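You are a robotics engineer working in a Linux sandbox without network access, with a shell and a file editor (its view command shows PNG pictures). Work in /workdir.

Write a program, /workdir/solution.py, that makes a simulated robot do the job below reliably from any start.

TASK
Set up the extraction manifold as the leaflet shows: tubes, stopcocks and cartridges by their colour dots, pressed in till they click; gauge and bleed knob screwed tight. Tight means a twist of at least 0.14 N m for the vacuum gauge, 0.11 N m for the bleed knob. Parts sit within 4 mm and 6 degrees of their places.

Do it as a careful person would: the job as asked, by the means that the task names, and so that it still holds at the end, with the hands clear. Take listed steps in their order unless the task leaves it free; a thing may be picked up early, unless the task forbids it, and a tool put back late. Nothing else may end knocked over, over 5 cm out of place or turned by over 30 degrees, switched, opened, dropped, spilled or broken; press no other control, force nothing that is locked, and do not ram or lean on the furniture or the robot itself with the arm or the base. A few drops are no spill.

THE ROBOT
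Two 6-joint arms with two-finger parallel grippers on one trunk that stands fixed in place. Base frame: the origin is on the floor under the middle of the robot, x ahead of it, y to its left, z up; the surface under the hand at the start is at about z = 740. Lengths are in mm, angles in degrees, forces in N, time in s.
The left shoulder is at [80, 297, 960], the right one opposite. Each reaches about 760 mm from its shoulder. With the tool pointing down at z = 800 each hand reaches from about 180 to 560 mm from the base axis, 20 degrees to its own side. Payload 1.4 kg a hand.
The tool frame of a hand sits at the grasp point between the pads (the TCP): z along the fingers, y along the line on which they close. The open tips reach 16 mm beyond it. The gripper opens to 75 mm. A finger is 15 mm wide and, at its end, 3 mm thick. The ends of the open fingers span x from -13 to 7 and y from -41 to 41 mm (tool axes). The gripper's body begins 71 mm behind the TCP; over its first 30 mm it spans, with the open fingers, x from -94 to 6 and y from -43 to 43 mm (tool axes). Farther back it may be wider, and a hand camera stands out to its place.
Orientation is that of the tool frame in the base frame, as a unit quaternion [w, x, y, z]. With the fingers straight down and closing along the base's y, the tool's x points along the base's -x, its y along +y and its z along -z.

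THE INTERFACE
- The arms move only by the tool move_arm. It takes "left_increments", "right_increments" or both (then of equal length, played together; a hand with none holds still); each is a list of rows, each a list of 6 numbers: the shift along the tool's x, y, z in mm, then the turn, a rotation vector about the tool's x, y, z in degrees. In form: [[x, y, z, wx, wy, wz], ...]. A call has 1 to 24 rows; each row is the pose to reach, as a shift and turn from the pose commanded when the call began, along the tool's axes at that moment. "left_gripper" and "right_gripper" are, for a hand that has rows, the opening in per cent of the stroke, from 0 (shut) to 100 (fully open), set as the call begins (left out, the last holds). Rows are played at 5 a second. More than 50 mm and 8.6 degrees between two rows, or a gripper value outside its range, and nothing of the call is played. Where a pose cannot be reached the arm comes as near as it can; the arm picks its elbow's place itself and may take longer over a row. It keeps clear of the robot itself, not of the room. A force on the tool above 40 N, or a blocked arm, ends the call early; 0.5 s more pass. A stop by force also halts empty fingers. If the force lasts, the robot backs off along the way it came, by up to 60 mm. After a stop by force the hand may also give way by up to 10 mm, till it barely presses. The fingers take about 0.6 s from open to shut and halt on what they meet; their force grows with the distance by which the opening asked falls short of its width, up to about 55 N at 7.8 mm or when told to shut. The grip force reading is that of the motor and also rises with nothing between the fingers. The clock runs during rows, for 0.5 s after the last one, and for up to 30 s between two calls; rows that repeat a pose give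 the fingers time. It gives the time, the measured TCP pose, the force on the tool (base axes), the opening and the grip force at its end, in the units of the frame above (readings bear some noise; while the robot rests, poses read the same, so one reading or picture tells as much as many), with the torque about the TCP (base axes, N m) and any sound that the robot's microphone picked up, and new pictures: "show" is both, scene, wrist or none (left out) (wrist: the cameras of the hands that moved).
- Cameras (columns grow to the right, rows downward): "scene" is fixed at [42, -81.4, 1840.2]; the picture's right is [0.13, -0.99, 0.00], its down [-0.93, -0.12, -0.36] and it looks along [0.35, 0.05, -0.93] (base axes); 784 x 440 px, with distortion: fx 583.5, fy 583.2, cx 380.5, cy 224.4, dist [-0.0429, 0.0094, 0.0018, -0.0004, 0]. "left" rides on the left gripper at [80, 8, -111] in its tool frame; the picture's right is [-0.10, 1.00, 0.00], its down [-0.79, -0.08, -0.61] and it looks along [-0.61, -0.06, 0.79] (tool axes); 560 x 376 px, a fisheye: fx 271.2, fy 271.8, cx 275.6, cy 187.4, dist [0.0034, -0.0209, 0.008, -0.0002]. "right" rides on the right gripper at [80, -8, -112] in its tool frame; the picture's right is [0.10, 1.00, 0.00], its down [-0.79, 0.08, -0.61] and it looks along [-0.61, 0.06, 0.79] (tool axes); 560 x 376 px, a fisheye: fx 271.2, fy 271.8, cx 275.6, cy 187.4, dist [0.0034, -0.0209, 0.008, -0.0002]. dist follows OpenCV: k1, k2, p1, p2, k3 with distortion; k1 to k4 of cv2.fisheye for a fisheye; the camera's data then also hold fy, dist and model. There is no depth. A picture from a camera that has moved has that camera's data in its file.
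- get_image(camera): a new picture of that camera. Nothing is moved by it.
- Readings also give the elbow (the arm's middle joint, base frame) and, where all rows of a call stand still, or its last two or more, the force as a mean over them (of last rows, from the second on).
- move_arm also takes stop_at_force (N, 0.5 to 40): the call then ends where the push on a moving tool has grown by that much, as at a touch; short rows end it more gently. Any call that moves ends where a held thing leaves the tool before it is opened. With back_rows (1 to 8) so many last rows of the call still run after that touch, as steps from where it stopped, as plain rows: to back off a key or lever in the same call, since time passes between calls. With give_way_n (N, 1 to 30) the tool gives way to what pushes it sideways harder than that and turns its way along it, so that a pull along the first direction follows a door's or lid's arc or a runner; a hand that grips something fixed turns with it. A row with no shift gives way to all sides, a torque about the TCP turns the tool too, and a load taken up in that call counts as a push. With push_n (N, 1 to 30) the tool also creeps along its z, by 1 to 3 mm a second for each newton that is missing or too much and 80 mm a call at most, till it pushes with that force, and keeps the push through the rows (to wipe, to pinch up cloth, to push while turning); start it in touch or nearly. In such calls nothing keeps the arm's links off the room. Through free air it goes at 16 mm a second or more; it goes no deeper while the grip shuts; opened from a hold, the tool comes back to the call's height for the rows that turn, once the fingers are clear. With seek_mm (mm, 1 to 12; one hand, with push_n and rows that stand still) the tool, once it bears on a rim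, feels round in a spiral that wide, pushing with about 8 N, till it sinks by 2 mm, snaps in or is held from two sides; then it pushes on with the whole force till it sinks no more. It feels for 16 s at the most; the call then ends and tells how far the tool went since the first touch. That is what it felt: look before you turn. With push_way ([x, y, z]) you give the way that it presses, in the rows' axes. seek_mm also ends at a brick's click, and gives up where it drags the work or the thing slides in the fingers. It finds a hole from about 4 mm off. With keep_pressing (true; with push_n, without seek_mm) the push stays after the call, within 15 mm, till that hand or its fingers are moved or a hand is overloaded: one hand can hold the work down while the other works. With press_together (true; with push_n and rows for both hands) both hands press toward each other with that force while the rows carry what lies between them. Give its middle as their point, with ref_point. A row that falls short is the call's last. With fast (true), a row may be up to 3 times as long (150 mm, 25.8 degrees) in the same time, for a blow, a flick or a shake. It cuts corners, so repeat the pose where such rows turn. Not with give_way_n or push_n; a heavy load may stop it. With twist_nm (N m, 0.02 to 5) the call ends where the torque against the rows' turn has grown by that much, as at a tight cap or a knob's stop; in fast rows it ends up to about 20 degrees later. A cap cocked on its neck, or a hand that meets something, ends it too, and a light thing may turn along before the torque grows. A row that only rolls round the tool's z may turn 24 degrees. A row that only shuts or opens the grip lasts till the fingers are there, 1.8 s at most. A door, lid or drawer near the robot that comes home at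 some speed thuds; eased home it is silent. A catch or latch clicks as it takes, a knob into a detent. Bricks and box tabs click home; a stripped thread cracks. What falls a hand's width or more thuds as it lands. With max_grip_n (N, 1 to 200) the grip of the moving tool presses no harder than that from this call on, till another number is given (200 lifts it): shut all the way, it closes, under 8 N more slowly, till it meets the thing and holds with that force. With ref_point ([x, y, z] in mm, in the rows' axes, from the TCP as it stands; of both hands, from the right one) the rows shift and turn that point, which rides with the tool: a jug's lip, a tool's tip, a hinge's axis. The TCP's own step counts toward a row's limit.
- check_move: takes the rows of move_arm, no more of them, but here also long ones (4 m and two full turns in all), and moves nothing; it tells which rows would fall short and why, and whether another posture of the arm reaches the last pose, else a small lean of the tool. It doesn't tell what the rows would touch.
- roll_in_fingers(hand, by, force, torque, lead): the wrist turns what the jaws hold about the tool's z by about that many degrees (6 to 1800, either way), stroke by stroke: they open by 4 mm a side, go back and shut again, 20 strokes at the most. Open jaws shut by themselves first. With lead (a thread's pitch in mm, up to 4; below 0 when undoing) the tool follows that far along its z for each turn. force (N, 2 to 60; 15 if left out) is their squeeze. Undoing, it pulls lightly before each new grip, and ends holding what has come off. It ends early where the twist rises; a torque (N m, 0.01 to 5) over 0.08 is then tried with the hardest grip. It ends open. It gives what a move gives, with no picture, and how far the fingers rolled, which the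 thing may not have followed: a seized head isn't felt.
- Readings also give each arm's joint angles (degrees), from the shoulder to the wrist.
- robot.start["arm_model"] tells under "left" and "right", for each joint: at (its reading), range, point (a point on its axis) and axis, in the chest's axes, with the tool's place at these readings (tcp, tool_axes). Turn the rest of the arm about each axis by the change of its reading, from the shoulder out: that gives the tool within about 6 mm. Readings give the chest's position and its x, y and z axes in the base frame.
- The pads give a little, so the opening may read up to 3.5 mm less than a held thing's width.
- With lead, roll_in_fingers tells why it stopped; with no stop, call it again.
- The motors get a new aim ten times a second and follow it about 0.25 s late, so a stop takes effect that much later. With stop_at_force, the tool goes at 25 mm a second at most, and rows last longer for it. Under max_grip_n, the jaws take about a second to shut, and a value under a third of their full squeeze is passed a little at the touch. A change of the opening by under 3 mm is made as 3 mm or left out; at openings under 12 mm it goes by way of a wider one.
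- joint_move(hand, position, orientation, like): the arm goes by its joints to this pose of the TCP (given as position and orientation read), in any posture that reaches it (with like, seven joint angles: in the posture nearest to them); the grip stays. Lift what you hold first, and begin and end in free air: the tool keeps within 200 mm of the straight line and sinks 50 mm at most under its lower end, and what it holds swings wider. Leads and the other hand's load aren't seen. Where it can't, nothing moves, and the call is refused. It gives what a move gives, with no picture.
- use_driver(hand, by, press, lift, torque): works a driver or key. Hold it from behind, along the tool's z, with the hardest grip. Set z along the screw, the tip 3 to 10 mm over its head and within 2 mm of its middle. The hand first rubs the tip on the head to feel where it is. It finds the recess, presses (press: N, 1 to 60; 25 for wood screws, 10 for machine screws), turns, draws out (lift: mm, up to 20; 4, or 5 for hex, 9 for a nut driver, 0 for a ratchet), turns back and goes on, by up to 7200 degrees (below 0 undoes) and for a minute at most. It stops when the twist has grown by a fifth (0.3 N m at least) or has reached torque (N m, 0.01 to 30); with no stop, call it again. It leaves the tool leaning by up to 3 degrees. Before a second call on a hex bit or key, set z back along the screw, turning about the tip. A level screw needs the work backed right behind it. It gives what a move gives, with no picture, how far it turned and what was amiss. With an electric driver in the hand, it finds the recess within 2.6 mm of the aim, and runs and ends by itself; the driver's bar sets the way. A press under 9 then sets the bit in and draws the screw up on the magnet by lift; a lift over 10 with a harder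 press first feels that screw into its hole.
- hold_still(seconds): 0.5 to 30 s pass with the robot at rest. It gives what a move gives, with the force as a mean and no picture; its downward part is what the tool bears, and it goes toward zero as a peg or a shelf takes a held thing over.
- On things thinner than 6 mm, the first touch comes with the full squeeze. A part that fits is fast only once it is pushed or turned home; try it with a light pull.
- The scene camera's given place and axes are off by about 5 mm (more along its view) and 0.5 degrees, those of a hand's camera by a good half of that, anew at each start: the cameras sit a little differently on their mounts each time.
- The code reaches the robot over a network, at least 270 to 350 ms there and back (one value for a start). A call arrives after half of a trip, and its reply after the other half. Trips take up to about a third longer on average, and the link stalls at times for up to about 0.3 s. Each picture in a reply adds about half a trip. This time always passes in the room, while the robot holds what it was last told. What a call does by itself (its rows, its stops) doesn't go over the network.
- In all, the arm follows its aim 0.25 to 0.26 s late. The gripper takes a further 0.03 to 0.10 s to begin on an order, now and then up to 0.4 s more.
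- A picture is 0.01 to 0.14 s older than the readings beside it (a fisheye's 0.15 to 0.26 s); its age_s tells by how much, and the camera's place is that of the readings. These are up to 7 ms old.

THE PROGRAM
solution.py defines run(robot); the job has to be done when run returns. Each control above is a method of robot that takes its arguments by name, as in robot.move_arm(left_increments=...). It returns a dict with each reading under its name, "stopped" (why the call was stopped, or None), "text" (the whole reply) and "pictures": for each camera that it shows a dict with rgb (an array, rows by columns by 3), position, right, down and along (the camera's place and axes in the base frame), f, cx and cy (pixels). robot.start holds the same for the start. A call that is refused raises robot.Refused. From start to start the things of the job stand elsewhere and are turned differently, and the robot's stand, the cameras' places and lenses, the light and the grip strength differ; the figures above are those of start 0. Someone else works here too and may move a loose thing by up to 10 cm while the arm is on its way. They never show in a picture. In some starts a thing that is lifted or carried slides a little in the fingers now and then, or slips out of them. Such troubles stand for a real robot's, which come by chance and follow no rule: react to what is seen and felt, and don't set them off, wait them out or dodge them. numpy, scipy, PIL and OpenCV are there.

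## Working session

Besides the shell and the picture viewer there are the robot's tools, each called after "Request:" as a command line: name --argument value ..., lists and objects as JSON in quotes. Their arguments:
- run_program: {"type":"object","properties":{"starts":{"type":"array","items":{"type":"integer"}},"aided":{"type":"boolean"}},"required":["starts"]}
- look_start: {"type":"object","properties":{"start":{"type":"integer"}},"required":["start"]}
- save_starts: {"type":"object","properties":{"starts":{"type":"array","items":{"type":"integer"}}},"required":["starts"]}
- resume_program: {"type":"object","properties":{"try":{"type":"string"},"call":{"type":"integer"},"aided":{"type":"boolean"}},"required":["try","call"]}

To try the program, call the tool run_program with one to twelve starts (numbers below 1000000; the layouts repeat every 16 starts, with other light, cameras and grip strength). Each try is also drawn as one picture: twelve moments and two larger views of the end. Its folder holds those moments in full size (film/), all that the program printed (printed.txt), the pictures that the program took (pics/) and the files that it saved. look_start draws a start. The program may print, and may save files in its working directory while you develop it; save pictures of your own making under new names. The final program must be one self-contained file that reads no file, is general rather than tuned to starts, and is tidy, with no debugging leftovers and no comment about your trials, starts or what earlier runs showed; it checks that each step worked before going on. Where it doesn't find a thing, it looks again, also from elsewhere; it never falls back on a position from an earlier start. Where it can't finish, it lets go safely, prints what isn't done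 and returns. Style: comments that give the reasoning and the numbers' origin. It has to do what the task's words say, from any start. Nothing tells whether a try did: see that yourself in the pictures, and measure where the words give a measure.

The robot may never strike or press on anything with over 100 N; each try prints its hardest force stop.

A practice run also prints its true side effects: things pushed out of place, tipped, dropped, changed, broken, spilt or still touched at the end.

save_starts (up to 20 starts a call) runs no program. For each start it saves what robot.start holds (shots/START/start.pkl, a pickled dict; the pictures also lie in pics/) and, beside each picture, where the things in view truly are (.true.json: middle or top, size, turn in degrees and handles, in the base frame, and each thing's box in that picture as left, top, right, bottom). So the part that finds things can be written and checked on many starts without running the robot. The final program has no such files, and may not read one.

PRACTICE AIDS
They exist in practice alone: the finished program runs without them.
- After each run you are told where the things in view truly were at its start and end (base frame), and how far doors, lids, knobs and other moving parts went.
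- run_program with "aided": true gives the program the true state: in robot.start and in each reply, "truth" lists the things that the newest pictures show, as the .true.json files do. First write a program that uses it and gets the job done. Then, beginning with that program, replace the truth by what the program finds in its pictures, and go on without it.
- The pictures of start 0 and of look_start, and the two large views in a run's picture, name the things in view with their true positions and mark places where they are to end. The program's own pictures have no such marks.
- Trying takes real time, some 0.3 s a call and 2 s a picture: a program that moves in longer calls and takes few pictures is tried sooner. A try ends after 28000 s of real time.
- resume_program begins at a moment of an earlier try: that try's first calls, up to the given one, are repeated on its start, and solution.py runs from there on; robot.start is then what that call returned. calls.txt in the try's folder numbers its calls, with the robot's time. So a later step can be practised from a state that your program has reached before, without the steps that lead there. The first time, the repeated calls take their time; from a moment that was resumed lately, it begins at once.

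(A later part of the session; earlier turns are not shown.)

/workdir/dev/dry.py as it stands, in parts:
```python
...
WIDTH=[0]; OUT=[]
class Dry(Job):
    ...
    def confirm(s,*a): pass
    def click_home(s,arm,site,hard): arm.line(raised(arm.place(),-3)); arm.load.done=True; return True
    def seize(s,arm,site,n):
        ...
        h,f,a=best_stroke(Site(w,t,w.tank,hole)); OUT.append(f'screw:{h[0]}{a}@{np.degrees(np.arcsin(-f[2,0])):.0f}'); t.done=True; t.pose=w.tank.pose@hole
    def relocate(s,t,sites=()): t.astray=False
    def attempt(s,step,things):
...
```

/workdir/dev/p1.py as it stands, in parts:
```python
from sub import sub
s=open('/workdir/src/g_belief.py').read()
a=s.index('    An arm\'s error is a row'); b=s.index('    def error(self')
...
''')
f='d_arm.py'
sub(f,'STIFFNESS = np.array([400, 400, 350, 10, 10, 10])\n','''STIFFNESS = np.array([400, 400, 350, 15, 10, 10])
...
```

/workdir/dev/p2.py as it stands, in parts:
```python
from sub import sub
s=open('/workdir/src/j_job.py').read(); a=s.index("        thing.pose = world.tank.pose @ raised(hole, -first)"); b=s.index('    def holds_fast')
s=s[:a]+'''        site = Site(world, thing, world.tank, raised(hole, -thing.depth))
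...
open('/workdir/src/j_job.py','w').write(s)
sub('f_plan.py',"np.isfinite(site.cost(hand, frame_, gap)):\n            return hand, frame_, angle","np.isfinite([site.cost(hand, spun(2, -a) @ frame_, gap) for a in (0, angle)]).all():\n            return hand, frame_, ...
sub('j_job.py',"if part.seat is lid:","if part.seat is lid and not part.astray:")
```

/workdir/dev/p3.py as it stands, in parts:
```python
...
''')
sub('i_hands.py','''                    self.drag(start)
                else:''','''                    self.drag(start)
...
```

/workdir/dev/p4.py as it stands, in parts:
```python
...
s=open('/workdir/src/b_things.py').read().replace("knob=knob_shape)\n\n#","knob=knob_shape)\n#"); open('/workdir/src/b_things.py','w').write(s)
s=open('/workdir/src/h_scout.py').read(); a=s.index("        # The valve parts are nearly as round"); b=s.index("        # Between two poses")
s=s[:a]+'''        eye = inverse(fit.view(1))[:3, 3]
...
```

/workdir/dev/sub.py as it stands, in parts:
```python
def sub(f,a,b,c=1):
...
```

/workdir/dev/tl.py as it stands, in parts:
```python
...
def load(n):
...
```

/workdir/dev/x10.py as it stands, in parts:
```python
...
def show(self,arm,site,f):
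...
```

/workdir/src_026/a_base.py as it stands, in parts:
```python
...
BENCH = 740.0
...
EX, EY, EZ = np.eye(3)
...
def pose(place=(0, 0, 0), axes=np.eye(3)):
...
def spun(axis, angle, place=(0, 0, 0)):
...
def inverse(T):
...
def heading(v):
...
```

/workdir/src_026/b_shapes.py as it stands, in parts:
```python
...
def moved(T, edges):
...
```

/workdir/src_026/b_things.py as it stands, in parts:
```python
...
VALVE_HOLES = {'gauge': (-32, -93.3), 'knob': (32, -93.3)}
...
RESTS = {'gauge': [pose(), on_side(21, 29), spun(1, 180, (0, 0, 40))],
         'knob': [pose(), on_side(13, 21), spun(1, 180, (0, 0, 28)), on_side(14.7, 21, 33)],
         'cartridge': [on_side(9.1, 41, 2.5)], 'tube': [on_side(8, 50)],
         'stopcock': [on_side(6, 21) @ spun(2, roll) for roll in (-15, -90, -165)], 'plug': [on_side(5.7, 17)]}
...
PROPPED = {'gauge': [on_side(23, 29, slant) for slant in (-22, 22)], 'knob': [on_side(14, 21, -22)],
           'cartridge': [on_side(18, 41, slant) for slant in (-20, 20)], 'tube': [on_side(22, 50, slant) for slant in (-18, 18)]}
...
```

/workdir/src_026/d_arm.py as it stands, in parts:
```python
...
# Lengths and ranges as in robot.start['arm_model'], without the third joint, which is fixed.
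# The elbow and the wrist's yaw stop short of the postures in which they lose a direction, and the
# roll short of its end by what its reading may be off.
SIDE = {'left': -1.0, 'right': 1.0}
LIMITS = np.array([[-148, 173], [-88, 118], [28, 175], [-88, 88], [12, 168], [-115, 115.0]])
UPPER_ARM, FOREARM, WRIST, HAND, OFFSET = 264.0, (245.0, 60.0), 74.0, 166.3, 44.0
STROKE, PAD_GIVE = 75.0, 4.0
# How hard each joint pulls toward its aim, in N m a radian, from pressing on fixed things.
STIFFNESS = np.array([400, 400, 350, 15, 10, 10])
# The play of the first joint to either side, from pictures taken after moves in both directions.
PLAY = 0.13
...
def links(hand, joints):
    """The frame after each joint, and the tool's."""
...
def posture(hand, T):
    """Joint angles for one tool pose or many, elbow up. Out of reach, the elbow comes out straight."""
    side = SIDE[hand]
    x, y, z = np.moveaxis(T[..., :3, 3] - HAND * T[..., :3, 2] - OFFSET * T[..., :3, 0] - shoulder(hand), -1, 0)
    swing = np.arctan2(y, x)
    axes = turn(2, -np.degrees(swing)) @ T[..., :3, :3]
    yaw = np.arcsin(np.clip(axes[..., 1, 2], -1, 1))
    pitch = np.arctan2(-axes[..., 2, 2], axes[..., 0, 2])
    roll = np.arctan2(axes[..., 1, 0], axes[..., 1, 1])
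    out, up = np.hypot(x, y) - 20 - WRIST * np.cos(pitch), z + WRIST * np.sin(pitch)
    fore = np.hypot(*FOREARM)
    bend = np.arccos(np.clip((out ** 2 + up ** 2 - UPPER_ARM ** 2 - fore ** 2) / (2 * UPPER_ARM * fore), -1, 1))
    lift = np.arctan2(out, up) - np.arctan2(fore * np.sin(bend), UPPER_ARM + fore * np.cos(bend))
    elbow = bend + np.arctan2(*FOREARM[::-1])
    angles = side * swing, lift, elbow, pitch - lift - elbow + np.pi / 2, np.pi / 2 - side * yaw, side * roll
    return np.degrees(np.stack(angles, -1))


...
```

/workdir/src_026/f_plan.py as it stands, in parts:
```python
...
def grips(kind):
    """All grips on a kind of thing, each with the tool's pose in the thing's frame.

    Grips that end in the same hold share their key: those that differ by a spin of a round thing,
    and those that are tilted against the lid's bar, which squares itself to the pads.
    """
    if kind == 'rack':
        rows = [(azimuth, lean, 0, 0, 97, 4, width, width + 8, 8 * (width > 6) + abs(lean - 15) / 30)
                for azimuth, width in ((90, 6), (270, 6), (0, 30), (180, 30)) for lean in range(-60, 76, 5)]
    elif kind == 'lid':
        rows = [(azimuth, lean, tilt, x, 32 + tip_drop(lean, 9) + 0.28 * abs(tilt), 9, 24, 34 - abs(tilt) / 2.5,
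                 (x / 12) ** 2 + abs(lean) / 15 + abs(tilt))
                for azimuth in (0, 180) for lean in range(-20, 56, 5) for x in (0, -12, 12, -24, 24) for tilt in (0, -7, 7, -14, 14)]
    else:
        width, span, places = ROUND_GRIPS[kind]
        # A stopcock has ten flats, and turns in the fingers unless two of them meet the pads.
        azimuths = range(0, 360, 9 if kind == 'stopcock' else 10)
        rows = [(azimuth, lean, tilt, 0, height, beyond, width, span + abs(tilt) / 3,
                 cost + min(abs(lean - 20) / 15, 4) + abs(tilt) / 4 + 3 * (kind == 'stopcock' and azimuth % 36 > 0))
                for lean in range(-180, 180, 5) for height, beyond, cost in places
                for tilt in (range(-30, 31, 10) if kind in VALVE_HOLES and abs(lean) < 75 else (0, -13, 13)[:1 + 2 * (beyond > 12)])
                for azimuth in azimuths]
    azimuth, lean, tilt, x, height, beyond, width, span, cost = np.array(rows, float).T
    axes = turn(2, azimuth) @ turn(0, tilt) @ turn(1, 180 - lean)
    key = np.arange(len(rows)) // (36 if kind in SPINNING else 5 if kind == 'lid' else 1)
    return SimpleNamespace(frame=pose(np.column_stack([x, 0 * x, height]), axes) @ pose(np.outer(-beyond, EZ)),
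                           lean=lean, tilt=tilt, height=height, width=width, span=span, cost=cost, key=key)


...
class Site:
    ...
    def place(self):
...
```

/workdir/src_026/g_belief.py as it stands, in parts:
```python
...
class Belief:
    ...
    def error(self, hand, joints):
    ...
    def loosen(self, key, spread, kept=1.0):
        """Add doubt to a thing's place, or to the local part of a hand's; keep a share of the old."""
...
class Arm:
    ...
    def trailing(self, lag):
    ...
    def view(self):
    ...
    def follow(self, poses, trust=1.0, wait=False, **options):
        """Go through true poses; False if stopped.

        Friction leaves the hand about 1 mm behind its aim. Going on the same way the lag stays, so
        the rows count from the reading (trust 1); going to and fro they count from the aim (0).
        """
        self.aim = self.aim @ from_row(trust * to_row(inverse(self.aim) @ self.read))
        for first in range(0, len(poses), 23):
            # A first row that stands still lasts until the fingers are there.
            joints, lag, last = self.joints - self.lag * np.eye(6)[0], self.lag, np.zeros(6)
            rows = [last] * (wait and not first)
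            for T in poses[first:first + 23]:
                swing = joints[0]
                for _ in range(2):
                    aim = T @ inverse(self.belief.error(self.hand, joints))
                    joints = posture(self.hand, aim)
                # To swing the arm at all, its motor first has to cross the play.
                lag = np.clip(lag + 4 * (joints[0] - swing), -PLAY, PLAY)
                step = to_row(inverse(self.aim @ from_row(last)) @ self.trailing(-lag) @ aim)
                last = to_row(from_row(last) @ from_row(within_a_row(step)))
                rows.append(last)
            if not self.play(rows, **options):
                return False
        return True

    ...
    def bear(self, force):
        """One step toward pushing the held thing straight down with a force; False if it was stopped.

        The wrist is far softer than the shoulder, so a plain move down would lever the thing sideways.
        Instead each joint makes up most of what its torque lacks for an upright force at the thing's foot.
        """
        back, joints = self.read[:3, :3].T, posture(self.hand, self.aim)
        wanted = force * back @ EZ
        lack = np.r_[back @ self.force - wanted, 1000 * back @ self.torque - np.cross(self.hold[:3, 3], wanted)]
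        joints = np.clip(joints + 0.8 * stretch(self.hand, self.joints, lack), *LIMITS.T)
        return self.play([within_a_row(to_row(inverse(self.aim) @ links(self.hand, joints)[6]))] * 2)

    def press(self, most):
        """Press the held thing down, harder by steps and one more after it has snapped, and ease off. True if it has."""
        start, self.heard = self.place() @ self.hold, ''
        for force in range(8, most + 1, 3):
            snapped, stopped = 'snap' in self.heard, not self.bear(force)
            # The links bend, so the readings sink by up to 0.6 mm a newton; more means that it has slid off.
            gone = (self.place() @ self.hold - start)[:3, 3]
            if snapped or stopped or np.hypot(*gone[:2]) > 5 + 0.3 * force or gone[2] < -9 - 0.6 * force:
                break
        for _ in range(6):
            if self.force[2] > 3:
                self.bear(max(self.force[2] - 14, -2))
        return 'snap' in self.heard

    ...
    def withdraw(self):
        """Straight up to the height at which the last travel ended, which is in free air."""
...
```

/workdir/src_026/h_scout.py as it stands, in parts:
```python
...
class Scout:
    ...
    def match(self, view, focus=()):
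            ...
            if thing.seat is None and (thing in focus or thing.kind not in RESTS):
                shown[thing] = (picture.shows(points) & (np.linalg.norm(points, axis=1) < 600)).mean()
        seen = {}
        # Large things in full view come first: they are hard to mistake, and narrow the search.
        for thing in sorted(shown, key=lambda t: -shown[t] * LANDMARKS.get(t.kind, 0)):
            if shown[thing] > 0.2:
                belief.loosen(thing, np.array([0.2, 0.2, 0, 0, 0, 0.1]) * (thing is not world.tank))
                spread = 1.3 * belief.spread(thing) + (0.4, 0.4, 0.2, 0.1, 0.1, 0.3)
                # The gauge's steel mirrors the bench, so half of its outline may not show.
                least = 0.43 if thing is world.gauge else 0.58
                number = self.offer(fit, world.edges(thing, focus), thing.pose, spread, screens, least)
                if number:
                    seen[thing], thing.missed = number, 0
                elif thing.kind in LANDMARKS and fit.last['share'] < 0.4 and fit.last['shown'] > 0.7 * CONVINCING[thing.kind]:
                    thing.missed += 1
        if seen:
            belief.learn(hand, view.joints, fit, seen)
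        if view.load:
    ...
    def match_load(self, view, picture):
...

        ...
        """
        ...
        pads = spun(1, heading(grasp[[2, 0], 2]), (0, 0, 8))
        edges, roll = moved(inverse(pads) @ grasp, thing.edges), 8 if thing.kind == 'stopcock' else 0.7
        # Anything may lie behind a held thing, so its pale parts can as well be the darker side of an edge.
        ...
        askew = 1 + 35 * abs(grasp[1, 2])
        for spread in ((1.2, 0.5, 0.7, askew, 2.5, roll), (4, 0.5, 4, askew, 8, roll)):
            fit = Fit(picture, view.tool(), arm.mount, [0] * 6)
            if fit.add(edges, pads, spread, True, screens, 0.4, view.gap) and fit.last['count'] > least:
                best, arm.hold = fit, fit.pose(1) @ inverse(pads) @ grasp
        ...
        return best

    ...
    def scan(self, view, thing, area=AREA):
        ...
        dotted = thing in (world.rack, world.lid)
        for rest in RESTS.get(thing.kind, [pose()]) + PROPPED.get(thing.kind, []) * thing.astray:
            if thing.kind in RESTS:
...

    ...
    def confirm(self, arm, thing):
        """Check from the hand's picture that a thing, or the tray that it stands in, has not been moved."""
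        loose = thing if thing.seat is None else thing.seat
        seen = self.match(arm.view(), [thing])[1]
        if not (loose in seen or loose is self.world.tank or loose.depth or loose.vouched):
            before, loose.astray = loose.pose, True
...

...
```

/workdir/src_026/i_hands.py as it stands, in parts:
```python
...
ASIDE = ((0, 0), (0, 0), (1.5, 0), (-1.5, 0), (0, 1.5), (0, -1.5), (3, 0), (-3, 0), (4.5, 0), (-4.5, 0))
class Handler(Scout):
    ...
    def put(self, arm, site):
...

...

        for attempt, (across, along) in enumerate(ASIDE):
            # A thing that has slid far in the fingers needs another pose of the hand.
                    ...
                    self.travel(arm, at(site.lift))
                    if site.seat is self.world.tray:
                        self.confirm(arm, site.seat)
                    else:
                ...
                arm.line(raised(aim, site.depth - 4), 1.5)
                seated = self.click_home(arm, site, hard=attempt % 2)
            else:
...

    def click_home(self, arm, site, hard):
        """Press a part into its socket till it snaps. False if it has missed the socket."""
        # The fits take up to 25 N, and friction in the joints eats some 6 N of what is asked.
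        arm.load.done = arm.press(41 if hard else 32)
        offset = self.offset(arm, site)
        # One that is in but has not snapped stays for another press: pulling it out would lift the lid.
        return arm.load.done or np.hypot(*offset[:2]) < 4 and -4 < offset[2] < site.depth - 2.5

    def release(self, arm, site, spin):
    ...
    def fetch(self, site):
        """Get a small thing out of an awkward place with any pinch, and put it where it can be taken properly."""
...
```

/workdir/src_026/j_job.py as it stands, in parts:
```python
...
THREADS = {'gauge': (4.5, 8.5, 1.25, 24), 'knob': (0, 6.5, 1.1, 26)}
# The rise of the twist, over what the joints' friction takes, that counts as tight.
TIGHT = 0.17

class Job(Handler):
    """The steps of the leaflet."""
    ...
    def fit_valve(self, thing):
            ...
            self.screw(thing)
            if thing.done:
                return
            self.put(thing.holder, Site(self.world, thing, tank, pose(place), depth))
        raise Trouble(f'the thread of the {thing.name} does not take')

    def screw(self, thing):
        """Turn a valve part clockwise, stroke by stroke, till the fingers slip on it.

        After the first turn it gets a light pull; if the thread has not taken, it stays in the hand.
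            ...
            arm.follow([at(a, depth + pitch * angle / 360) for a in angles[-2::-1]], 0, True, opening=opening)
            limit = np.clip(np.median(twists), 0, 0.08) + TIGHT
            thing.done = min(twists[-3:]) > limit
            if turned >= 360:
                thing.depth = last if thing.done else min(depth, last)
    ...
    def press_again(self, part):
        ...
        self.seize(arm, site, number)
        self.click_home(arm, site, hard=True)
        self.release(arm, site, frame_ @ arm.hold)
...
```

```bash
cd /workdir/dev; python - <<'E'
import pickle
for n in (0,4,7): s=pickle.load(open(f'/workdir/shots/{n}/start.pkl','rb')); print(s['arm_model']['left']['range'])
E
cat sub.py; cat > e1.py <<'E'
from sub import sub
sub('d_arm.py','''# The elbow and the wrist's yaw stop short of the postures in which they lose a direction, and the
# roll short of its end by what its reading may be off.
''','''# The elbow keeps 9 mm of reach in hand, by which the arm's model may be off, and the wrist's yaw
# stops short of the posture in which it loses a direction. The rest leave room for their offsets.
''')
sub('d_arm.py','[28, 175], [-88, 88]','[35, 175], [-84, 87]')
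sub('d_arm.py','Out of reach, the elbow comes out straight.','Out of reach, the elbow comes out all but straight.')
sub('d_arm.py','(2 * UPPER_ARM * fore), -1, 1))','(2 * UPPER_ARM * fore), -1, 0.99))')
sub('g_belief.py','''                for _ in range(2):
                    aim = T @ inverse(self.belief.error(self.hand, joints))
                    joints = posture(self.hand, aim)
''','''                for _ in range(2):
                    joints = posture(self.hand, T @ inverse(self.belief.error(self.hand, joints)))
''')
sub('g_belief.py','@ self.trailing(-lag) @ aim)','@ self.trailing(-lag) @ links(self.hand, joints)[6])')
sub('h_scout.py','PROPPED.get(thing.kind, []) * thing.astray:','(PROPPED.get(thing.kind, []) if thing.astray else []):')
sub('f_plan.py','''        azimuths = range(0, 360, 9 if kind == 'stopcock' else 10)
''','''        azimuths = range(0, 360, 36 if kind == 'stopcock' else 10)
''')
sub('f_plan.py','''span + abs(tilt) / 3,
                 cost + min(abs(lean - 20) / 15, 4) + abs(tilt) / 4 + 3 * (kind == 'stopcock' and azimuth % 36 > 0))''','''span + abs(tilt) / 3,
                 cost + min(abs(lean - 20) / 15, 4) + abs(tilt) / 4)''')
sub('g_belief.py','''    def press(self, most):
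        """Press the held thing down, harder by steps and one more after it has snapped, and ease off. True if it has."""
        start, self.heard = self.place() @ self.hold, ''
        for force in range(8, most + 1, 3):
            snapped, stopped = 'snap' in self.heard, not self.bear(force)
            # The links bend, so the readings sink by up to 0.6 mm a newton; more means that it has slid off.
            gone = (self.place() @ self.hold - start)[:3, 3]
            if snapped or stopped or np.hypot(*gone[:2]) > 5 + 0.3 * force or gone[2] < -9 - 0.6 * force:
                break
''','''    def press(self, most, rim=np.inf):
        """Press the held thing down, harder by steps and one more after it has snapped, and ease off. True if it has.

        It is given up on if three light pushes have not got its foot below the height `rim`.
        """
        start, self.heard = (self.place() @ self.hold)[:3, 3], ''
        for force in range(8, most + 1, 3):
            snapped, stopped = 'snap' in self.heard, not self.bear(force)
            # The links bend, so the readings sink by 0.3 to 0.8 mm a newton; more means that it has slid off.
            foot = (self.place() @ self.hold)[:3, 3]
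            slid = np.hypot(*(foot - start)[:2]) > 7 + 0.35 * force or start[2] - foot[2] > 10 + 0.8 * force
            if snapped or stopped or slid or force > 11 and foot[2] + 0.3 * self.force[2] > rim:
                break
''')
sub('i_hands.py','''    def click_home(self, arm, site, hard):
        """Press a part into its socket till it snaps. False if it has missed the socket."""
        # The fits take up to 25 N, and friction in the joints eats some 6 N of what is asked.
        arm.load.done = arm.press(41 if hard else 32)
        offset = self.offset(arm, site)
        # One that is in but has not snapped stays for another press: pulling it out would lift the lid.
        return arm.load.done or np.hypot(*offset[:2]) < 4 and -4 < offset[2] < site.depth - 2.5
''','''    def click_home(self, arm, site):
        """Press a part into its socket till it snaps. False if it has missed the socket.

        One that is in but does not snap stays there: pulling it out would lift the lid.
        """
        part, rim = arm.load, site.depth - 2.5
        # The fits take up to 25 N, and friction in the joints eats some 6 N of what is asked.
        for most in (32, 41):
            # A cartridge is tight from the start; the other parts drop most of the way.
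            part.done = arm.press(most, np.inf if part.kind == 'cartridge' else site.place()[2, 3] + rim)
            offset = self.offset(arm, site)
            if part.done or np.hypot(*offset[:2]) > 4.5 or not -4 < offset[2] < rim:
                return part.done
        return True
''')
sub('i_hands.py','self.click_home(arm, site, hard=attempt % 2)','self.click_home(arm, site)')
sub('i_hands.py','for attempt, (across, along) in enumerate(ASIDE):','for across, along in ASIDE:')
sub('j_job.py','self.click_home(arm, site, hard=True)','self.click_home(arm, site)')
sub('i_hands.py','''                    if site.seat is self.world.tray:
''','''                    if site.seat is self.world.tray or site.seat and thing.kind in VALVE_HOLES:
''')
sub('h_scout.py','''"""Check from the hand's picture that a thing, or the tray that it stands in, has not been moved."""''','''"""Check from the hand's picture that a thing, or the one that it stands in, has not been moved."""''')
sub('h_scout.py','loose in seen or loose is self.world.tank or loose.depth','loose in seen or loose.depth')
sub('h_scout.py','''                # The gauge's steel mirrors the bench, so half of its outline may not show.
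                least = 0.43 if thing is world.gauge else 0.58
''','''                # The gauge's steel mirrors the bench, so half of its outline may not show. What sits in the tank cannot be far.
                least = 0.43 if thing is world.gauge else 0.5 if thing.done else 0.58
''')
sub('h_scout.py','''        for spread in ((1.2, 0.5, 0.7, askew, 2.5, roll), (4, 0.5, 4, askew, 8, roll)):''','''        for spread, share in (((1.2, 0.5, 0.7, askew, 2.5, roll), 0.4), ((4, 0.5, 4, askew, 8, roll), 0.52)):''')
sub('h_scout.py','screens, 0.4, view.gap)','screens, share, view.gap)')
sub('h_scout.py',"8 if thing.kind == 'stopcock' else 0.7","4 if thing.kind == 'stopcock' else 0.7")
sub('j_job.py','''            limit = np.clip(np.median(twists), 0, 0.08) + TIGHT
            thing.done = min(twists[-3:]) > limit
''','''            # No stroke more than needed: at about 0.5 N m the tank begins to turn on the bench.
            thing.done = np.mean(twists[-2:]) > np.clip(np.median(twists), 0, 0.08) + TIGHT
''')
sub('j_job.py','''            if thing.done:
                arm.withdraw()
                return
            # Past the thread's length, a weak twist means that the fingers slip too soon.
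            if turned > length and twists[-1] <= limit:
''','''            if thing.done:
                arm.withdraw()
                self.belief.loosen(world.tank, (1.5, 1.5, 0, 0, 0, 1))
                self.confirm(arm, thing)
                return
            # Past the thread's length, a weak twist means that the fingers slip too soon.
            if turned > length + 180:
''')
sub('j_job.py','''# The rise of the twist, over what the joints' friction takes, that counts as tight.
TIGHT = 0.17''','''# The twist that counts as tight, over what the joints' friction takes: 0.14 N m and three times the
# noise of a mean of two readings.
TIGHT = 0.195''')
E
python e1.py; grep -n "" ../src/j_job.py | sed -n 50,86p
```

```text
[[-148.0, 173.0], [-88.0, 118.0], [0.0, 0.0], [2.0, 175.0], [-88.0, 88.0], [2.0, 178.0], [-118.0, 118.0]]
[[-148.0, 173.0], [-88.0, 118.0], [0.0, 0.0], [2.0, 175.0], [-88.0, 88.0], [2.0, 178.0], [-118.0, 118.0]]
[[-148.0, 173.0], [-88.0, 118.0], [0.0, 0.0], [2.0, 175.0], [-88.0, 88.0], [2.0, 178.0], [-118.0, 118.0]]
def sub(f,a,b,c=1):
    f='/workdir/src/'+f if '/' not in f else f; s=open(f).read(); assert a in s,(f,a); open(f,'w').write(s.replace(a,b,c))
50:
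51:        def at(angle_, depth):
52:            return world.tank.pose @ raised(hole, -min(depth, last)) @ spun(2, -angle_) @ frame_
53:
54:        # The arm's error changes along the stroke, so its far end gets a picture too.
55:        self.travel(arm, at(angle, thing.depth - site.hover(frame_)), opening)
56:        self.match(arm.view())
57:        self.approach(arm, site, frame_, opening)
58:        twists, length = [0.0] * 3, round(360 * (last - first) / pitch)
59:        for turned in range(round(360 * (thing.depth - first) / pitch), length + 4 * 360, angle):
60:            # In the first turn the hand runs ahead of the thread, which presses the part into it.
61:            depth, lead = first + pitch * turned / 360, pitch / 360 + (turned < 360) / angle
62:            arm.follow([at(a, depth + lead * a) for a in angles[1:]], 0.5, True, opening=0, max_grip_n=squeeze)
63:            twists.append(arm.torque[2])
64:            if abs(arm.gap - width) > PAD_GIVE:
65:                arm.relax()
66:                arm.grip(opening)
67:                world.mishaps.append(arm.place())
68:                thing.astray = turned < 360
69:                raise Trouble(f'the fingers slipped off the {thing.name}')
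70:            if turned < 360 <= turned + angle and not self.holds_fast(arm):
71:                arm.take(thing, inverse(frame_), width, width)
72:                arm.withdraw()
73:                return
74:            arm.follow([at(a, depth + pitch * angle / 360) for a in angles[-2::-1]], 0, True, opening=opening)
75:            # No stroke more than needed: at about 0.5 N m the tank begins to turn on the bench.
76:            thing.done = np.mean(twists[-2:]) > np.clip(np.median(twists), 0, 0.08) + TIGHT
77:            if turned >= 360:
78:                thing.depth = last if thing.done else min(depth, last)
79:                thing.pose = world.tank.pose @ raised(hole, -thing.depth)
80:            if thing.done:
81:                arm.withdraw()
82:                self.belief.loosen(world.tank, (1.5, 1.5, 0, 0, 0, 1))
83:                self.confirm(arm, thing)
84:                return
85:            # Past the thread's length, a weak twist means that the fingers slip too soon.
86:            if turned > length + 180:
```

```bash
cd /workdir/dev; cat > e1.py <<'E'
from sub import sub
sub('d_arm.py','''# The elbow keeps 9 mm of reach in hand, by which the arm's model may be off, and the wrist's yaw
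# stops short of the posture in which it loses a direction. The rest leave room for their offsets.
SIDE = {'left': -1.0, 'right': 1.0}
LIMITS = np.array([[-148, 173], [-88, 118], [35, 175], [-84, 87], [12, 168], [-115, 115.0]])
UPPER_ARM, FOREARM, WRIST, HAND, OFFSET = 264.0, (245.0, 60.0), 74.0, 166.3, 44.0
''','''SIDE = {'left': -1.0, 'right': 1.0}
UPPER_ARM, FOREARM, WRIST, HAND, OFFSET = 264.0, (245.0, 60.0), 74.0, 166.3, 44.0
RANGES = np.array([[-148, 173], [-88, 118], [2, 175], [-88, 88], [2, 178], [-118, 118]]) + (0.3, -0.3)
# Plans keep inside these: the elbow has 9 mm of reach to spare for the model's error, the wrist's yaw
# stops short of the posture in which it loses a direction, and the rest leave room for their offsets.
LIMITS = np.array([[-146, 171], [-86, 116], [35, 174], [-84, 85], [12, 168], [-115, 115.0]])
''')
sub('g_belief.py','joints = posture(self.hand, T @ inverse(self.belief.error(self.hand, joints)))','joints = np.clip(posture(self.hand, T @ inverse(self.belief.error(self.hand, joints))), *RANGES.T)')
sub('g_belief.py','*LIMITS.T)','*RANGES.T)')
sub('/workdir/dev/dry.py','def click_home(s,arm,site,hard)','def click_home(s,arm,site)')
sub('/workdir/dev/dry.py','''    def relocate(s,t''','''    def fetch(s,site): WIDTH[0]=30; OUT.append('fetch'); Job.fetch(s,site); t=site.thing; t.pose=spun(2,heading(t.pose[:,2]),t.pose[:3,3]*(1,1,0)+BENCH*EZ)@RESTS[t.kind][t.kind in VALVE_HOLES]
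    def relocate(s,t''')
E
python e1.py; grep -n "LIMITS" ../src/*.py | cut -c1-140
(OMP_NUM_THREADS=1 timeout 570 python dry.py 0 1 2 3 4 5 6 7 > /tmp/d0.txt 2>&1 &) ; OMP_NUM_THREADS=1 timeout 570 python dry.py 8 9 10 11 12 13 14 15 > /tmp/d3.txt 2>&1; sleep 20; cat /tmp/d0.txt /tmp/d3.txt | sed -E 's/<[^>]*s> //g'
```

```text
../src/d_arm.py:9:LIMITS = np.array([[-146, 171], [-86, 116], [35, 174], [-84, 85], [12, 168], [-115, 115.0]])
../src/d_arm.py:55:    return np.minimum(joints - LIMITS[:, 0], LIMITS[:, 1] - joints)
../src/f_plan.py:438:        vias = np.vstack([start, end] + [via for via in np.clip(vias, LIMITS[:, 0] + 4, LIMITS[:, 1] - 4) if spare(via,
0 gau:r25h30 screw:r100@40 kno:r25h22 screw:r140@40 | rac:r20 | tub:l40 tub:r40 tub:l40 tub:l25 tub:l20 | car:l70h68(17)>tray drag:rhookx0L25t0[-129.   18.] lid:r15 | plu:r10 sto:r35 sto:r45 sto:r20 sto:l30 sto:l20 | car:l50h45 car:l50h45 car:l40h45 car:l35h45 car:l35h45 | [36s 356 calls 2170 rows]
1 gau:r40h30 screw:l50@-10 kno:r30h22 screw:r40@40 | rac:r15 | tub:l30 tub:r35 tub:l35 tub:r20 tub:l15 | car:l50h45>tray lid:r15 | plu:r5 sto:l15>tray sto:r15 sto:l15>tray sto:r15 sto:r15 sto:l15 sto:l15 | car:l40h45 car:r20h45 car:l30h45 car:l30h45 car:l25h45 | [32s 399 calls 2605 rows]
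2 gau:r15h37 screw:l90@40 kno:r-15h22 screw:r130@40 | rac:r20 | tub:l40 tub:r55 tub:l50 tub:l30 tub:l40 | car:l70h68(15)>tray lid:r35 | plu:r30 sto:r40 sto:r45 sto:r30 sto:l35 sto:l30 | car:l50h45 car:l50h45 car:l45h45 car:l40h45 car:l40h45 | [32s 359 calls 2191 rows]
Not done: the gauge (no hand gets at the gauge).
3 fetch !no hand gets at the gauge! kno:r25h22 screw:r140@40 fetch !no hand gets at the gauge! fetch !no hand gets at the gauge! | rac:r-5>bench[ 430. -405.]^1 rac:r30 | tub:l35>rack tub:r25 tub:r55 tub:l55 tub:l35 tub:l45 | car:l-55h45(15)>tray drag:rhookx0L25t0[-130.   11.] lid:r-20 | plu:r25 sto:l60 sto:l55 sto:l50 sto:l40 sto:l35 | car:l60h45 car:l55h45 car:l50h45 car:l50h45 car:l45h45 | [45s 379 calls 2289 rows]
4 gau:l45h30 screw:l100@40 kno:r35h22 screw:r130@40 | rac:r40 | tub:l30 tub:r65(20) tub:l40 tub:l20 tub:l20 | car:l135h45(16)>bench[290.   5.]^0 car:r65h58>tray lid:r-10>bench[ 415. -360.]^1 lid:r40 | plu:r35 sto:l35 sto:l30 sto:l25 sto:l25 sto:l20 | car:l40h45 car:l40h45 car:l45h45 car:l35h45 car:l35h45 | [43s 395 calls 2465 rows]
5 gau:l40h30 screw:r60@-30 kno:r35h22 screw:l40@0 | rac:r15 | tub:l30 tub:r65(15) tub:l35 tub:l20 tub:l15 | car:l115t13h45(16)>bench[250.  41.]^0 car:l65h58>tray lid:r0 | plu:l40 sto:l40 sto:l30 sto:l25 sto:l20 sto:l20 | car:l40h45 car:l45h45 car:l35h45 car:l35h45 car:l35h45 | [33s 385 calls 2390 rows]
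6 gau:r-95h30>bench[280.  44.]^0 gau:l65h30 screw:r100@40 kno:l35h22 screw:r140@40 | rac:r20 | tub:r50 tub:r40 tub:l55 tub:r35 tub:r45 | car:l65h58>tray drag:rpinchx6L39t-12[-249.  -26.] lid:r5 | plu:r10 sto:r25 sto:r35 sto:r20 sto:r40 sto:r20 | car:l60h45 car:l60h45 car:l55h45 car:l50h45 car:l45h45 | [34s 384 calls 2391 rows]
7 gau:r20h30 screw:l50@-10 kno:l30h22 screw:l40@40 | rac:r15 | tub:r40 tub:r25 tub:l35 tub:r20 tub:l15 | car:l65h58(14)>tray lid:r0 | plu:r5 sto:l15>tray sto:r15 sto:l35 sto:r15 sto:l25 sto:l20 | car:l45h45 car:r15h45 car:l35h45 car:l35h45 car:l35h45 | [28s 382 calls 2535 rows]
Not done: the lid (an earlier step failed).
Not done: the plug (an earlier step failed).
Not done: the green tube (no hand can bring the green tube to its place).
Not done: the purple cartridge (an earlier step failed).
Not done: the red cartridge (an earlier step failed).
Not done: the green cartridge (an earlier step failed).
Not done: the yellow cartridge (an earlier step failed).
Not done: the blue cartridge (an earlier step failed).
Not done: the yellow stopcock (an earlier step failed).
Not done: the blue stopcock (an earlier step failed).
Not done: the purple stopcock (an earlier step failed).
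Not done: the red stopcock (an earlier step failed).
Not done: the green stopcock (an earlier step failed).
8 gau:r20h30 screw:r100@40 kno:r140h18>bench[284. -18.]^0 kno:l50h25 screw:r140@40 | rac:r25 | tub:r60(16) tub:r50 !no hand can bring the green tube to its place! tub:r40 tub:l25>tray tub:r40 !no hand can bring the green tube to its place! !no hand can bring the green tube to its place! | [23s 157 calls 1126 rows]
9 gau:r30t10h34(17) screw:r100@40 kno:r45h22 screw:r140@40 | rac:r25 | tub:r45 tub:r40 tub:l50 tub:r25 tub:r35 | car:l60h45>tray drag:rhookx-0L35t0[-180.    9.] lid:r-20 | plu:r20 sto:r25 sto:l50(15) sto:r20 sto:l40 sto:l30 | car:l60h45 car:l55h45 car:l50h45 car:l45h45 car:l40h45 | [26s 367 calls 2285 rows]
10 gau:l30h30 screw:l100@40 kno:l30h22 screw:r130@40 | rac:r40 | tub:l40 tub:l20>tray tub:r55 tub:l55 tub:l30 tub:l30 | car:l-60h68(18)>tray lid:r50 | plu:r35 sto:l45 sto:l40 sto:l40 sto:l35 sto:l30 | car:l55h45 car:l50h45 car:l55h45 car:l55h45 car:l55h45 | [36s 376 calls 2268 rows]
11 gau:r25h30 screw:r100@40 kno:r25h22 screw:r140@40 | rac:r45 | tub:l45 tub:l30>rack tub:r45 tub:l55 tub:l30 tub:l40 | car:l-90h45(23)>bench[360. 110.]^0 car:l55h45>tray drag:rhookx-0L50t0[-197.  -35.] lid:r0>bench[340.   0.]^1 lid:l55 | plu:r30 sto:l50 sto:l45 sto:l40 sto:l35 sto:l30 | car:l55h45 car:l50h45 car:l45h45 car:l45h45 car:l40h45 | [49s 422 calls 2638 rows]
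12 gau:r25h30 screw:r100@40 kno:r140h18>bench[284.  12.]^0 kno:l50h22 screw:r140@40 | rac:r20 | tub:l45 tub:r55 tub:l45 tub:l30 tub:l45 | car:l-55h45(14)>tray drag:rpinchx-0L0t-12[  24. -168.] drag:rhookx-0L30t0[-158.  -22.] lid:r10 | plu:r35 sto:r35 sto:r40 sto:r30 sto:r45 sto:r30 | car:l55h45 car:l50h45 car:l45h45 car:l40h45 car:l35h45 | [37s 399 calls 2555 rows]
13 gau:l20h30 screw:l90@40 kno:r25h22 screw:r120@40 | rac:r40 | tub:l20 tub:l15 tub:l30 tub:l20 tub:l10 | car:l75t13h68(22)>tray lid:r40 | plu:l30 sto:l20 sto:l20 sto:l20 sto:l20 sto:l20 | car:l30h45 car:l35h45 car:l35h45 car:l35h45 car:l35h45 | [30s 352 calls 2090 rows]
14 gau:r30h30 screw:r100@40 kno:r50h22 screw:r140@40 | rac:r25 | tub:l45 tub:r60 tub:l45 tub:l30 tub:l45 | car:l-90h45>bench[370. 326.]^0 car:l50h45>tray drag:rpinchx-52L49t-12[-240.   -4.] lid:r-20 | plu:r25 sto:r55 sto:l50 sto:r35 sto:l35 sto:l30 | car:l55h45 car:l50h45 car:l45h45 car:l45h45 car:l35h45 | [37s 387 calls 2464 rows]
15 gau:r0h30 screw:r40@-10 kno:r-5h22 screw:l30@40 | rac:r10 | tub:r25 tub:r5 tub:l40 tub:r20 tub:r20 | car:l-55h45(14)>tray lid:r15 | plu:r-5 sto:r15 sto:l15>tray sto:r20 sto:r10 sto:l30 sto:r15 | car:r30h45 car:r15h45 car:r15h45 car:r15h45 car:l35h45 | [31s 378 calls 2511 rows]
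```

```bash
cd /workdir; ls; wc -l src/*.py; cat src/d_arm.py
```

```text
dev
pics
runs
shots
solution.py
src
src_023
src_024
src_026
start0
v
   103 src/a_base.py
   149 src/b_shapes.py
   164 src/b_things.py
   320 src/c_vision.py
   144 src/d_arm.py
    75 src/e_world.py
   447 src/f_plan.py
   274 src/g_belief.py
   347 src/h_scout.py
   236 src/i_hands.py
   187 src/j_job.py
  2446 total
# ---------------------------------------------------------------- the arm and its shape

# Lengths and ranges as in robot.start['arm_model'], without the third joint, which is fixed.
SIDE = {'left': -1.0, 'right': 1.0}
UPPER_ARM, FOREARM, WRIST, HAND, OFFSET = 264.0, (245.0, 60.0), 74.0, 166.3, 44.0
RANGES = np.array([[-148, 173], [-88, 118], [2, 175], [-88, 88], [2, 178], [-118, 118]]) + (0.3, -0.3)
# Plans keep inside these: the elbow has 9 mm of reach to spare for the model's error, the wrist's yaw
# stops short of the posture in which it loses a direction, and the rest leave room for their offsets.
LIMITS = np.array([[-146, 171], [-86, 116], [35, 174], [-84, 85], [12, 168], [-115, 115.0]])
STROKE, PAD_GIVE = 75.0, 4.0
# How hard each joint pulls toward its aim, in N m a radian, from pressing on fixed things.
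STIFFNESS = np.array([400, 400, 350, 15, 10, 10])
# The play of the first joint to either side, from pictures taken after moves in both directions.
PLAY = 0.13


def shoulder(hand):
    return np.array([60, -300 * SIDE[hand], 960])


def camera_place(hand):
    return np.array([84, -8 * SIDE[hand], -117])


def links(hand, joints):
    """The frame after each joint, and the tool's."""
    side = SIDE[hand]
    return list(itertools.accumulate([
        spun(2, side * joints[0], shoulder(hand)), spun(1, joints[1], (20, 0, 0)),
        spun(1, joints[2] - 90, (0, 0, UPPER_ARM)), spun(1, joints[3], (FOREARM[0], 0, FOREARM[1])),
        spun(2, side * (90 - joints[4]), (WRIST, 0, 0)), spun(0, side * joints[5]),
        spun(1, 90, (HAND, 0, -OFFSET))], np.matmul))


def posture(hand, T):
    """Joint angles for one tool pose or many, elbow up. Out of reach, the elbow comes out all but straight."""
    side = SIDE[hand]
    x, y, z = np.moveaxis(T[..., :3, 3] - HAND * T[..., :3, 2] - OFFSET * T[..., :3, 0] - shoulder(hand), -1, 0)
    swing = np.arctan2(y, x)
    axes = turn(2, -np.degrees(swing)) @ T[..., :3, :3]
    yaw = np.arcsin(np.clip(axes[..., 1, 2], -1, 1))
    pitch = np.arctan2(-axes[..., 2, 2], axes[..., 0, 2])
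    roll = np.arctan2(axes[..., 1, 0], axes[..., 1, 1])
    out, up = np.hypot(x, y) - 20 - WRIST * np.cos(pitch), z + WRIST * np.sin(pitch)
    fore = np.hypot(*FOREARM)
    bend = np.arccos(np.clip((out ** 2 + up ** 2 - UPPER_ARM ** 2 - fore ** 2) / (2 * UPPER_ARM * fore), -1, 0.99))
    lift = np.arctan2(out, up) - np.arctan2(fore * np.sin(bend), UPPER_ARM + fore * np.cos(bend))
    elbow = bend + np.arctan2(*FOREARM[::-1])
    angles = side * swing, lift, elbow, pitch - lift - elbow + np.pi / 2, np.pi / 2 - side * yaw, side * roll
    return np.degrees(np.stack(angles, -1))


def leeway(joints):
    """How far each joint is from the nearer end of its range."""
    return np.minimum(joints - LIMITS[:, 0], LIMITS[:, 1] - joints)


def joint_slopes(hand, joints):
    """How the tool shifts and turns, in its own axes, for a degree of each joint."""
    frames = links(hand, joints)
    axes = np.array([frame_[:3, k] for frame_, k in zip(frames, (2, 1, 1, 1, 2, 0))])
    axes[[0, 4, 5]] *= SIDE[hand] * np.array([[1], [-1], [1]])
    levers = frames[6][:3, 3] - np.array([frame_[:3, 3] for frame_ in frames[:6]])
    return np.hstack([np.radians(np.cross(axes, levers)) @ frames[6][:3, :3], axes @ frames[6][:3, :3]]).T


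def stretch(hand, joints, wrench):
    """How far beyond its angle each joint has to aim for a force and a torque (N mm) in the tool's axes."""
    return np.degrees(np.r_[np.degrees(wrench[:3]), wrench[3:]] @ joint_slopes(hand, joints) / 1000 / STIFFNESS)


def straining(hand, T, force, point):
    """The aim at which a tool that is held at T pushes with a force, given in the base's axes, on a point."""
    joints, force = posture(hand, T), T[:3, :3].T @ force
    return links(hand, joints + stretch(hand, joints, np.r_[force, np.cross(point, force)]))[6]


def within_a_row(step):
    """A row may be 50 mm and 8.6 degrees from the one before."""
    return step / max(1, np.linalg.norm(step[:3]) / 49, np.linalg.norm(step[3:]) / 8.4)


def finger_points():
    """The skin of a finger from its pad at y = 0, as the other hand's camera showed it: a wedge."""
    points = []
    for z in (16, 13, 10, 6, 2, -2, -7, -12, -18, -24, -30, -36, -43, -50, -56, -62):
        far = np.interp(z, (-62, -47, 16), (-94, -58, -7))
        thick = np.interp(z, (-46, -35, -24, -4, 16), (26, 19, 13, 6.5, 2.7))
        xs = np.linspace(far, 7.5, int((7.5 - far) / (4 if z > -10 else 7)) + 2)
        points += [(x, y, z) for x in xs for y in (0, thick)]
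        points += [(x, y, z) for x in (far, 7.5) for y in np.arange(5, thick - 2, 6)]
    return np.array(points)


def finger_outline():
    """The open fingers' outline as their own camera sees it: slanted back, outer side, tip."""
    edges = []
    for side in (1, -1):
        for start, end, inward, step in (((-8.9, 37.35, 12), (-41.4, 37.35, -36), EY, 3),
                                         ((8.4, 38.7, 12), (8.5, 43.5, -15), -EY, 2.5),
                                         ((8.5, 43.5, -15), (8.7, 55.7, -45), -EY, 2.5),
                                         ((5.6, 38.1, 16), (5.6, 39.4, 16), -EX - EZ, 1)):
            mirror = np.array([1, side, 1])
            edges.append(line(mirror * start, mirror * end, mirror * inward, -LIGHT, step, least=-1))
    return np.vstack(edges)


def box_points(x, y, z, step):
    axes = [np.linspace(low, high, int((high - low) / step) + 2) for low, high in (x, y, z)]
    points = np.stack(np.meshgrid(*axes), -1).reshape(-1, 3)
    return points[((points == points.min(0)) | (points == points.max(0))).any(1)]


def balls(start, end, radius):
    count = int(np.linalg.norm(np.subtract(end, start)) / radius * 1.5) + 1
    return np.column_stack([np.linspace(start, end, count), np.full(count, radius)])


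FINGER = finger_points()
BODY = box_points((-94, 6), (-43, 43), (-92, -62), 11)
# The forearm and the wrist's motors, in the frames of their links.
ARM_BALLS = {2: np.vstack([balls((0, 0, 0), (60, 0, 60), 50), balls((60, 0, 60), (245, 0, 60), 45)]),
             3: np.vstack([balls((10, 0, 0), (74, 0, 0), 42), balls((68, 0, 40), (68, 0, 72), 42)])}


def skin(solids):
    """Points on the surface of these solids, as balls without a radius."""
    parts = []
    for T, half, rounded in solids:
        points = box_points(*zip(-half, half), 12 if half.max() > 60 else 7)
        if rounded:
            points[:, :2] *= rounded / np.maximum(np.hypot(*points[:, :2].T), rounded)[:, None]
        parts.append(apply(T, points))
    return np.pad(np.vstack(parts), ((0, 0), (0, 1)))


@functools.cache
def hand_balls(hand, gap):
    """The hand as small and large balls; the small ones grow away from the tips, whose place is known best."""
    points = np.vstack([FINGER + (0, gap / 2, 0), FINGER * (1, -1, 1) - (0, gap / 2, 0), BODY])
    camera = camera_place(hand)
    return (np.column_stack([points, np.clip((6 - points[:, 2]) * 0.04, 0, 4)]),
            np.vstack([balls((-OFFSET, 0, -110), (-OFFSET, 0, -180), 38), balls((-10, 0, -117), camera, 11),
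                       balls(camera, camera, 26)]))
```

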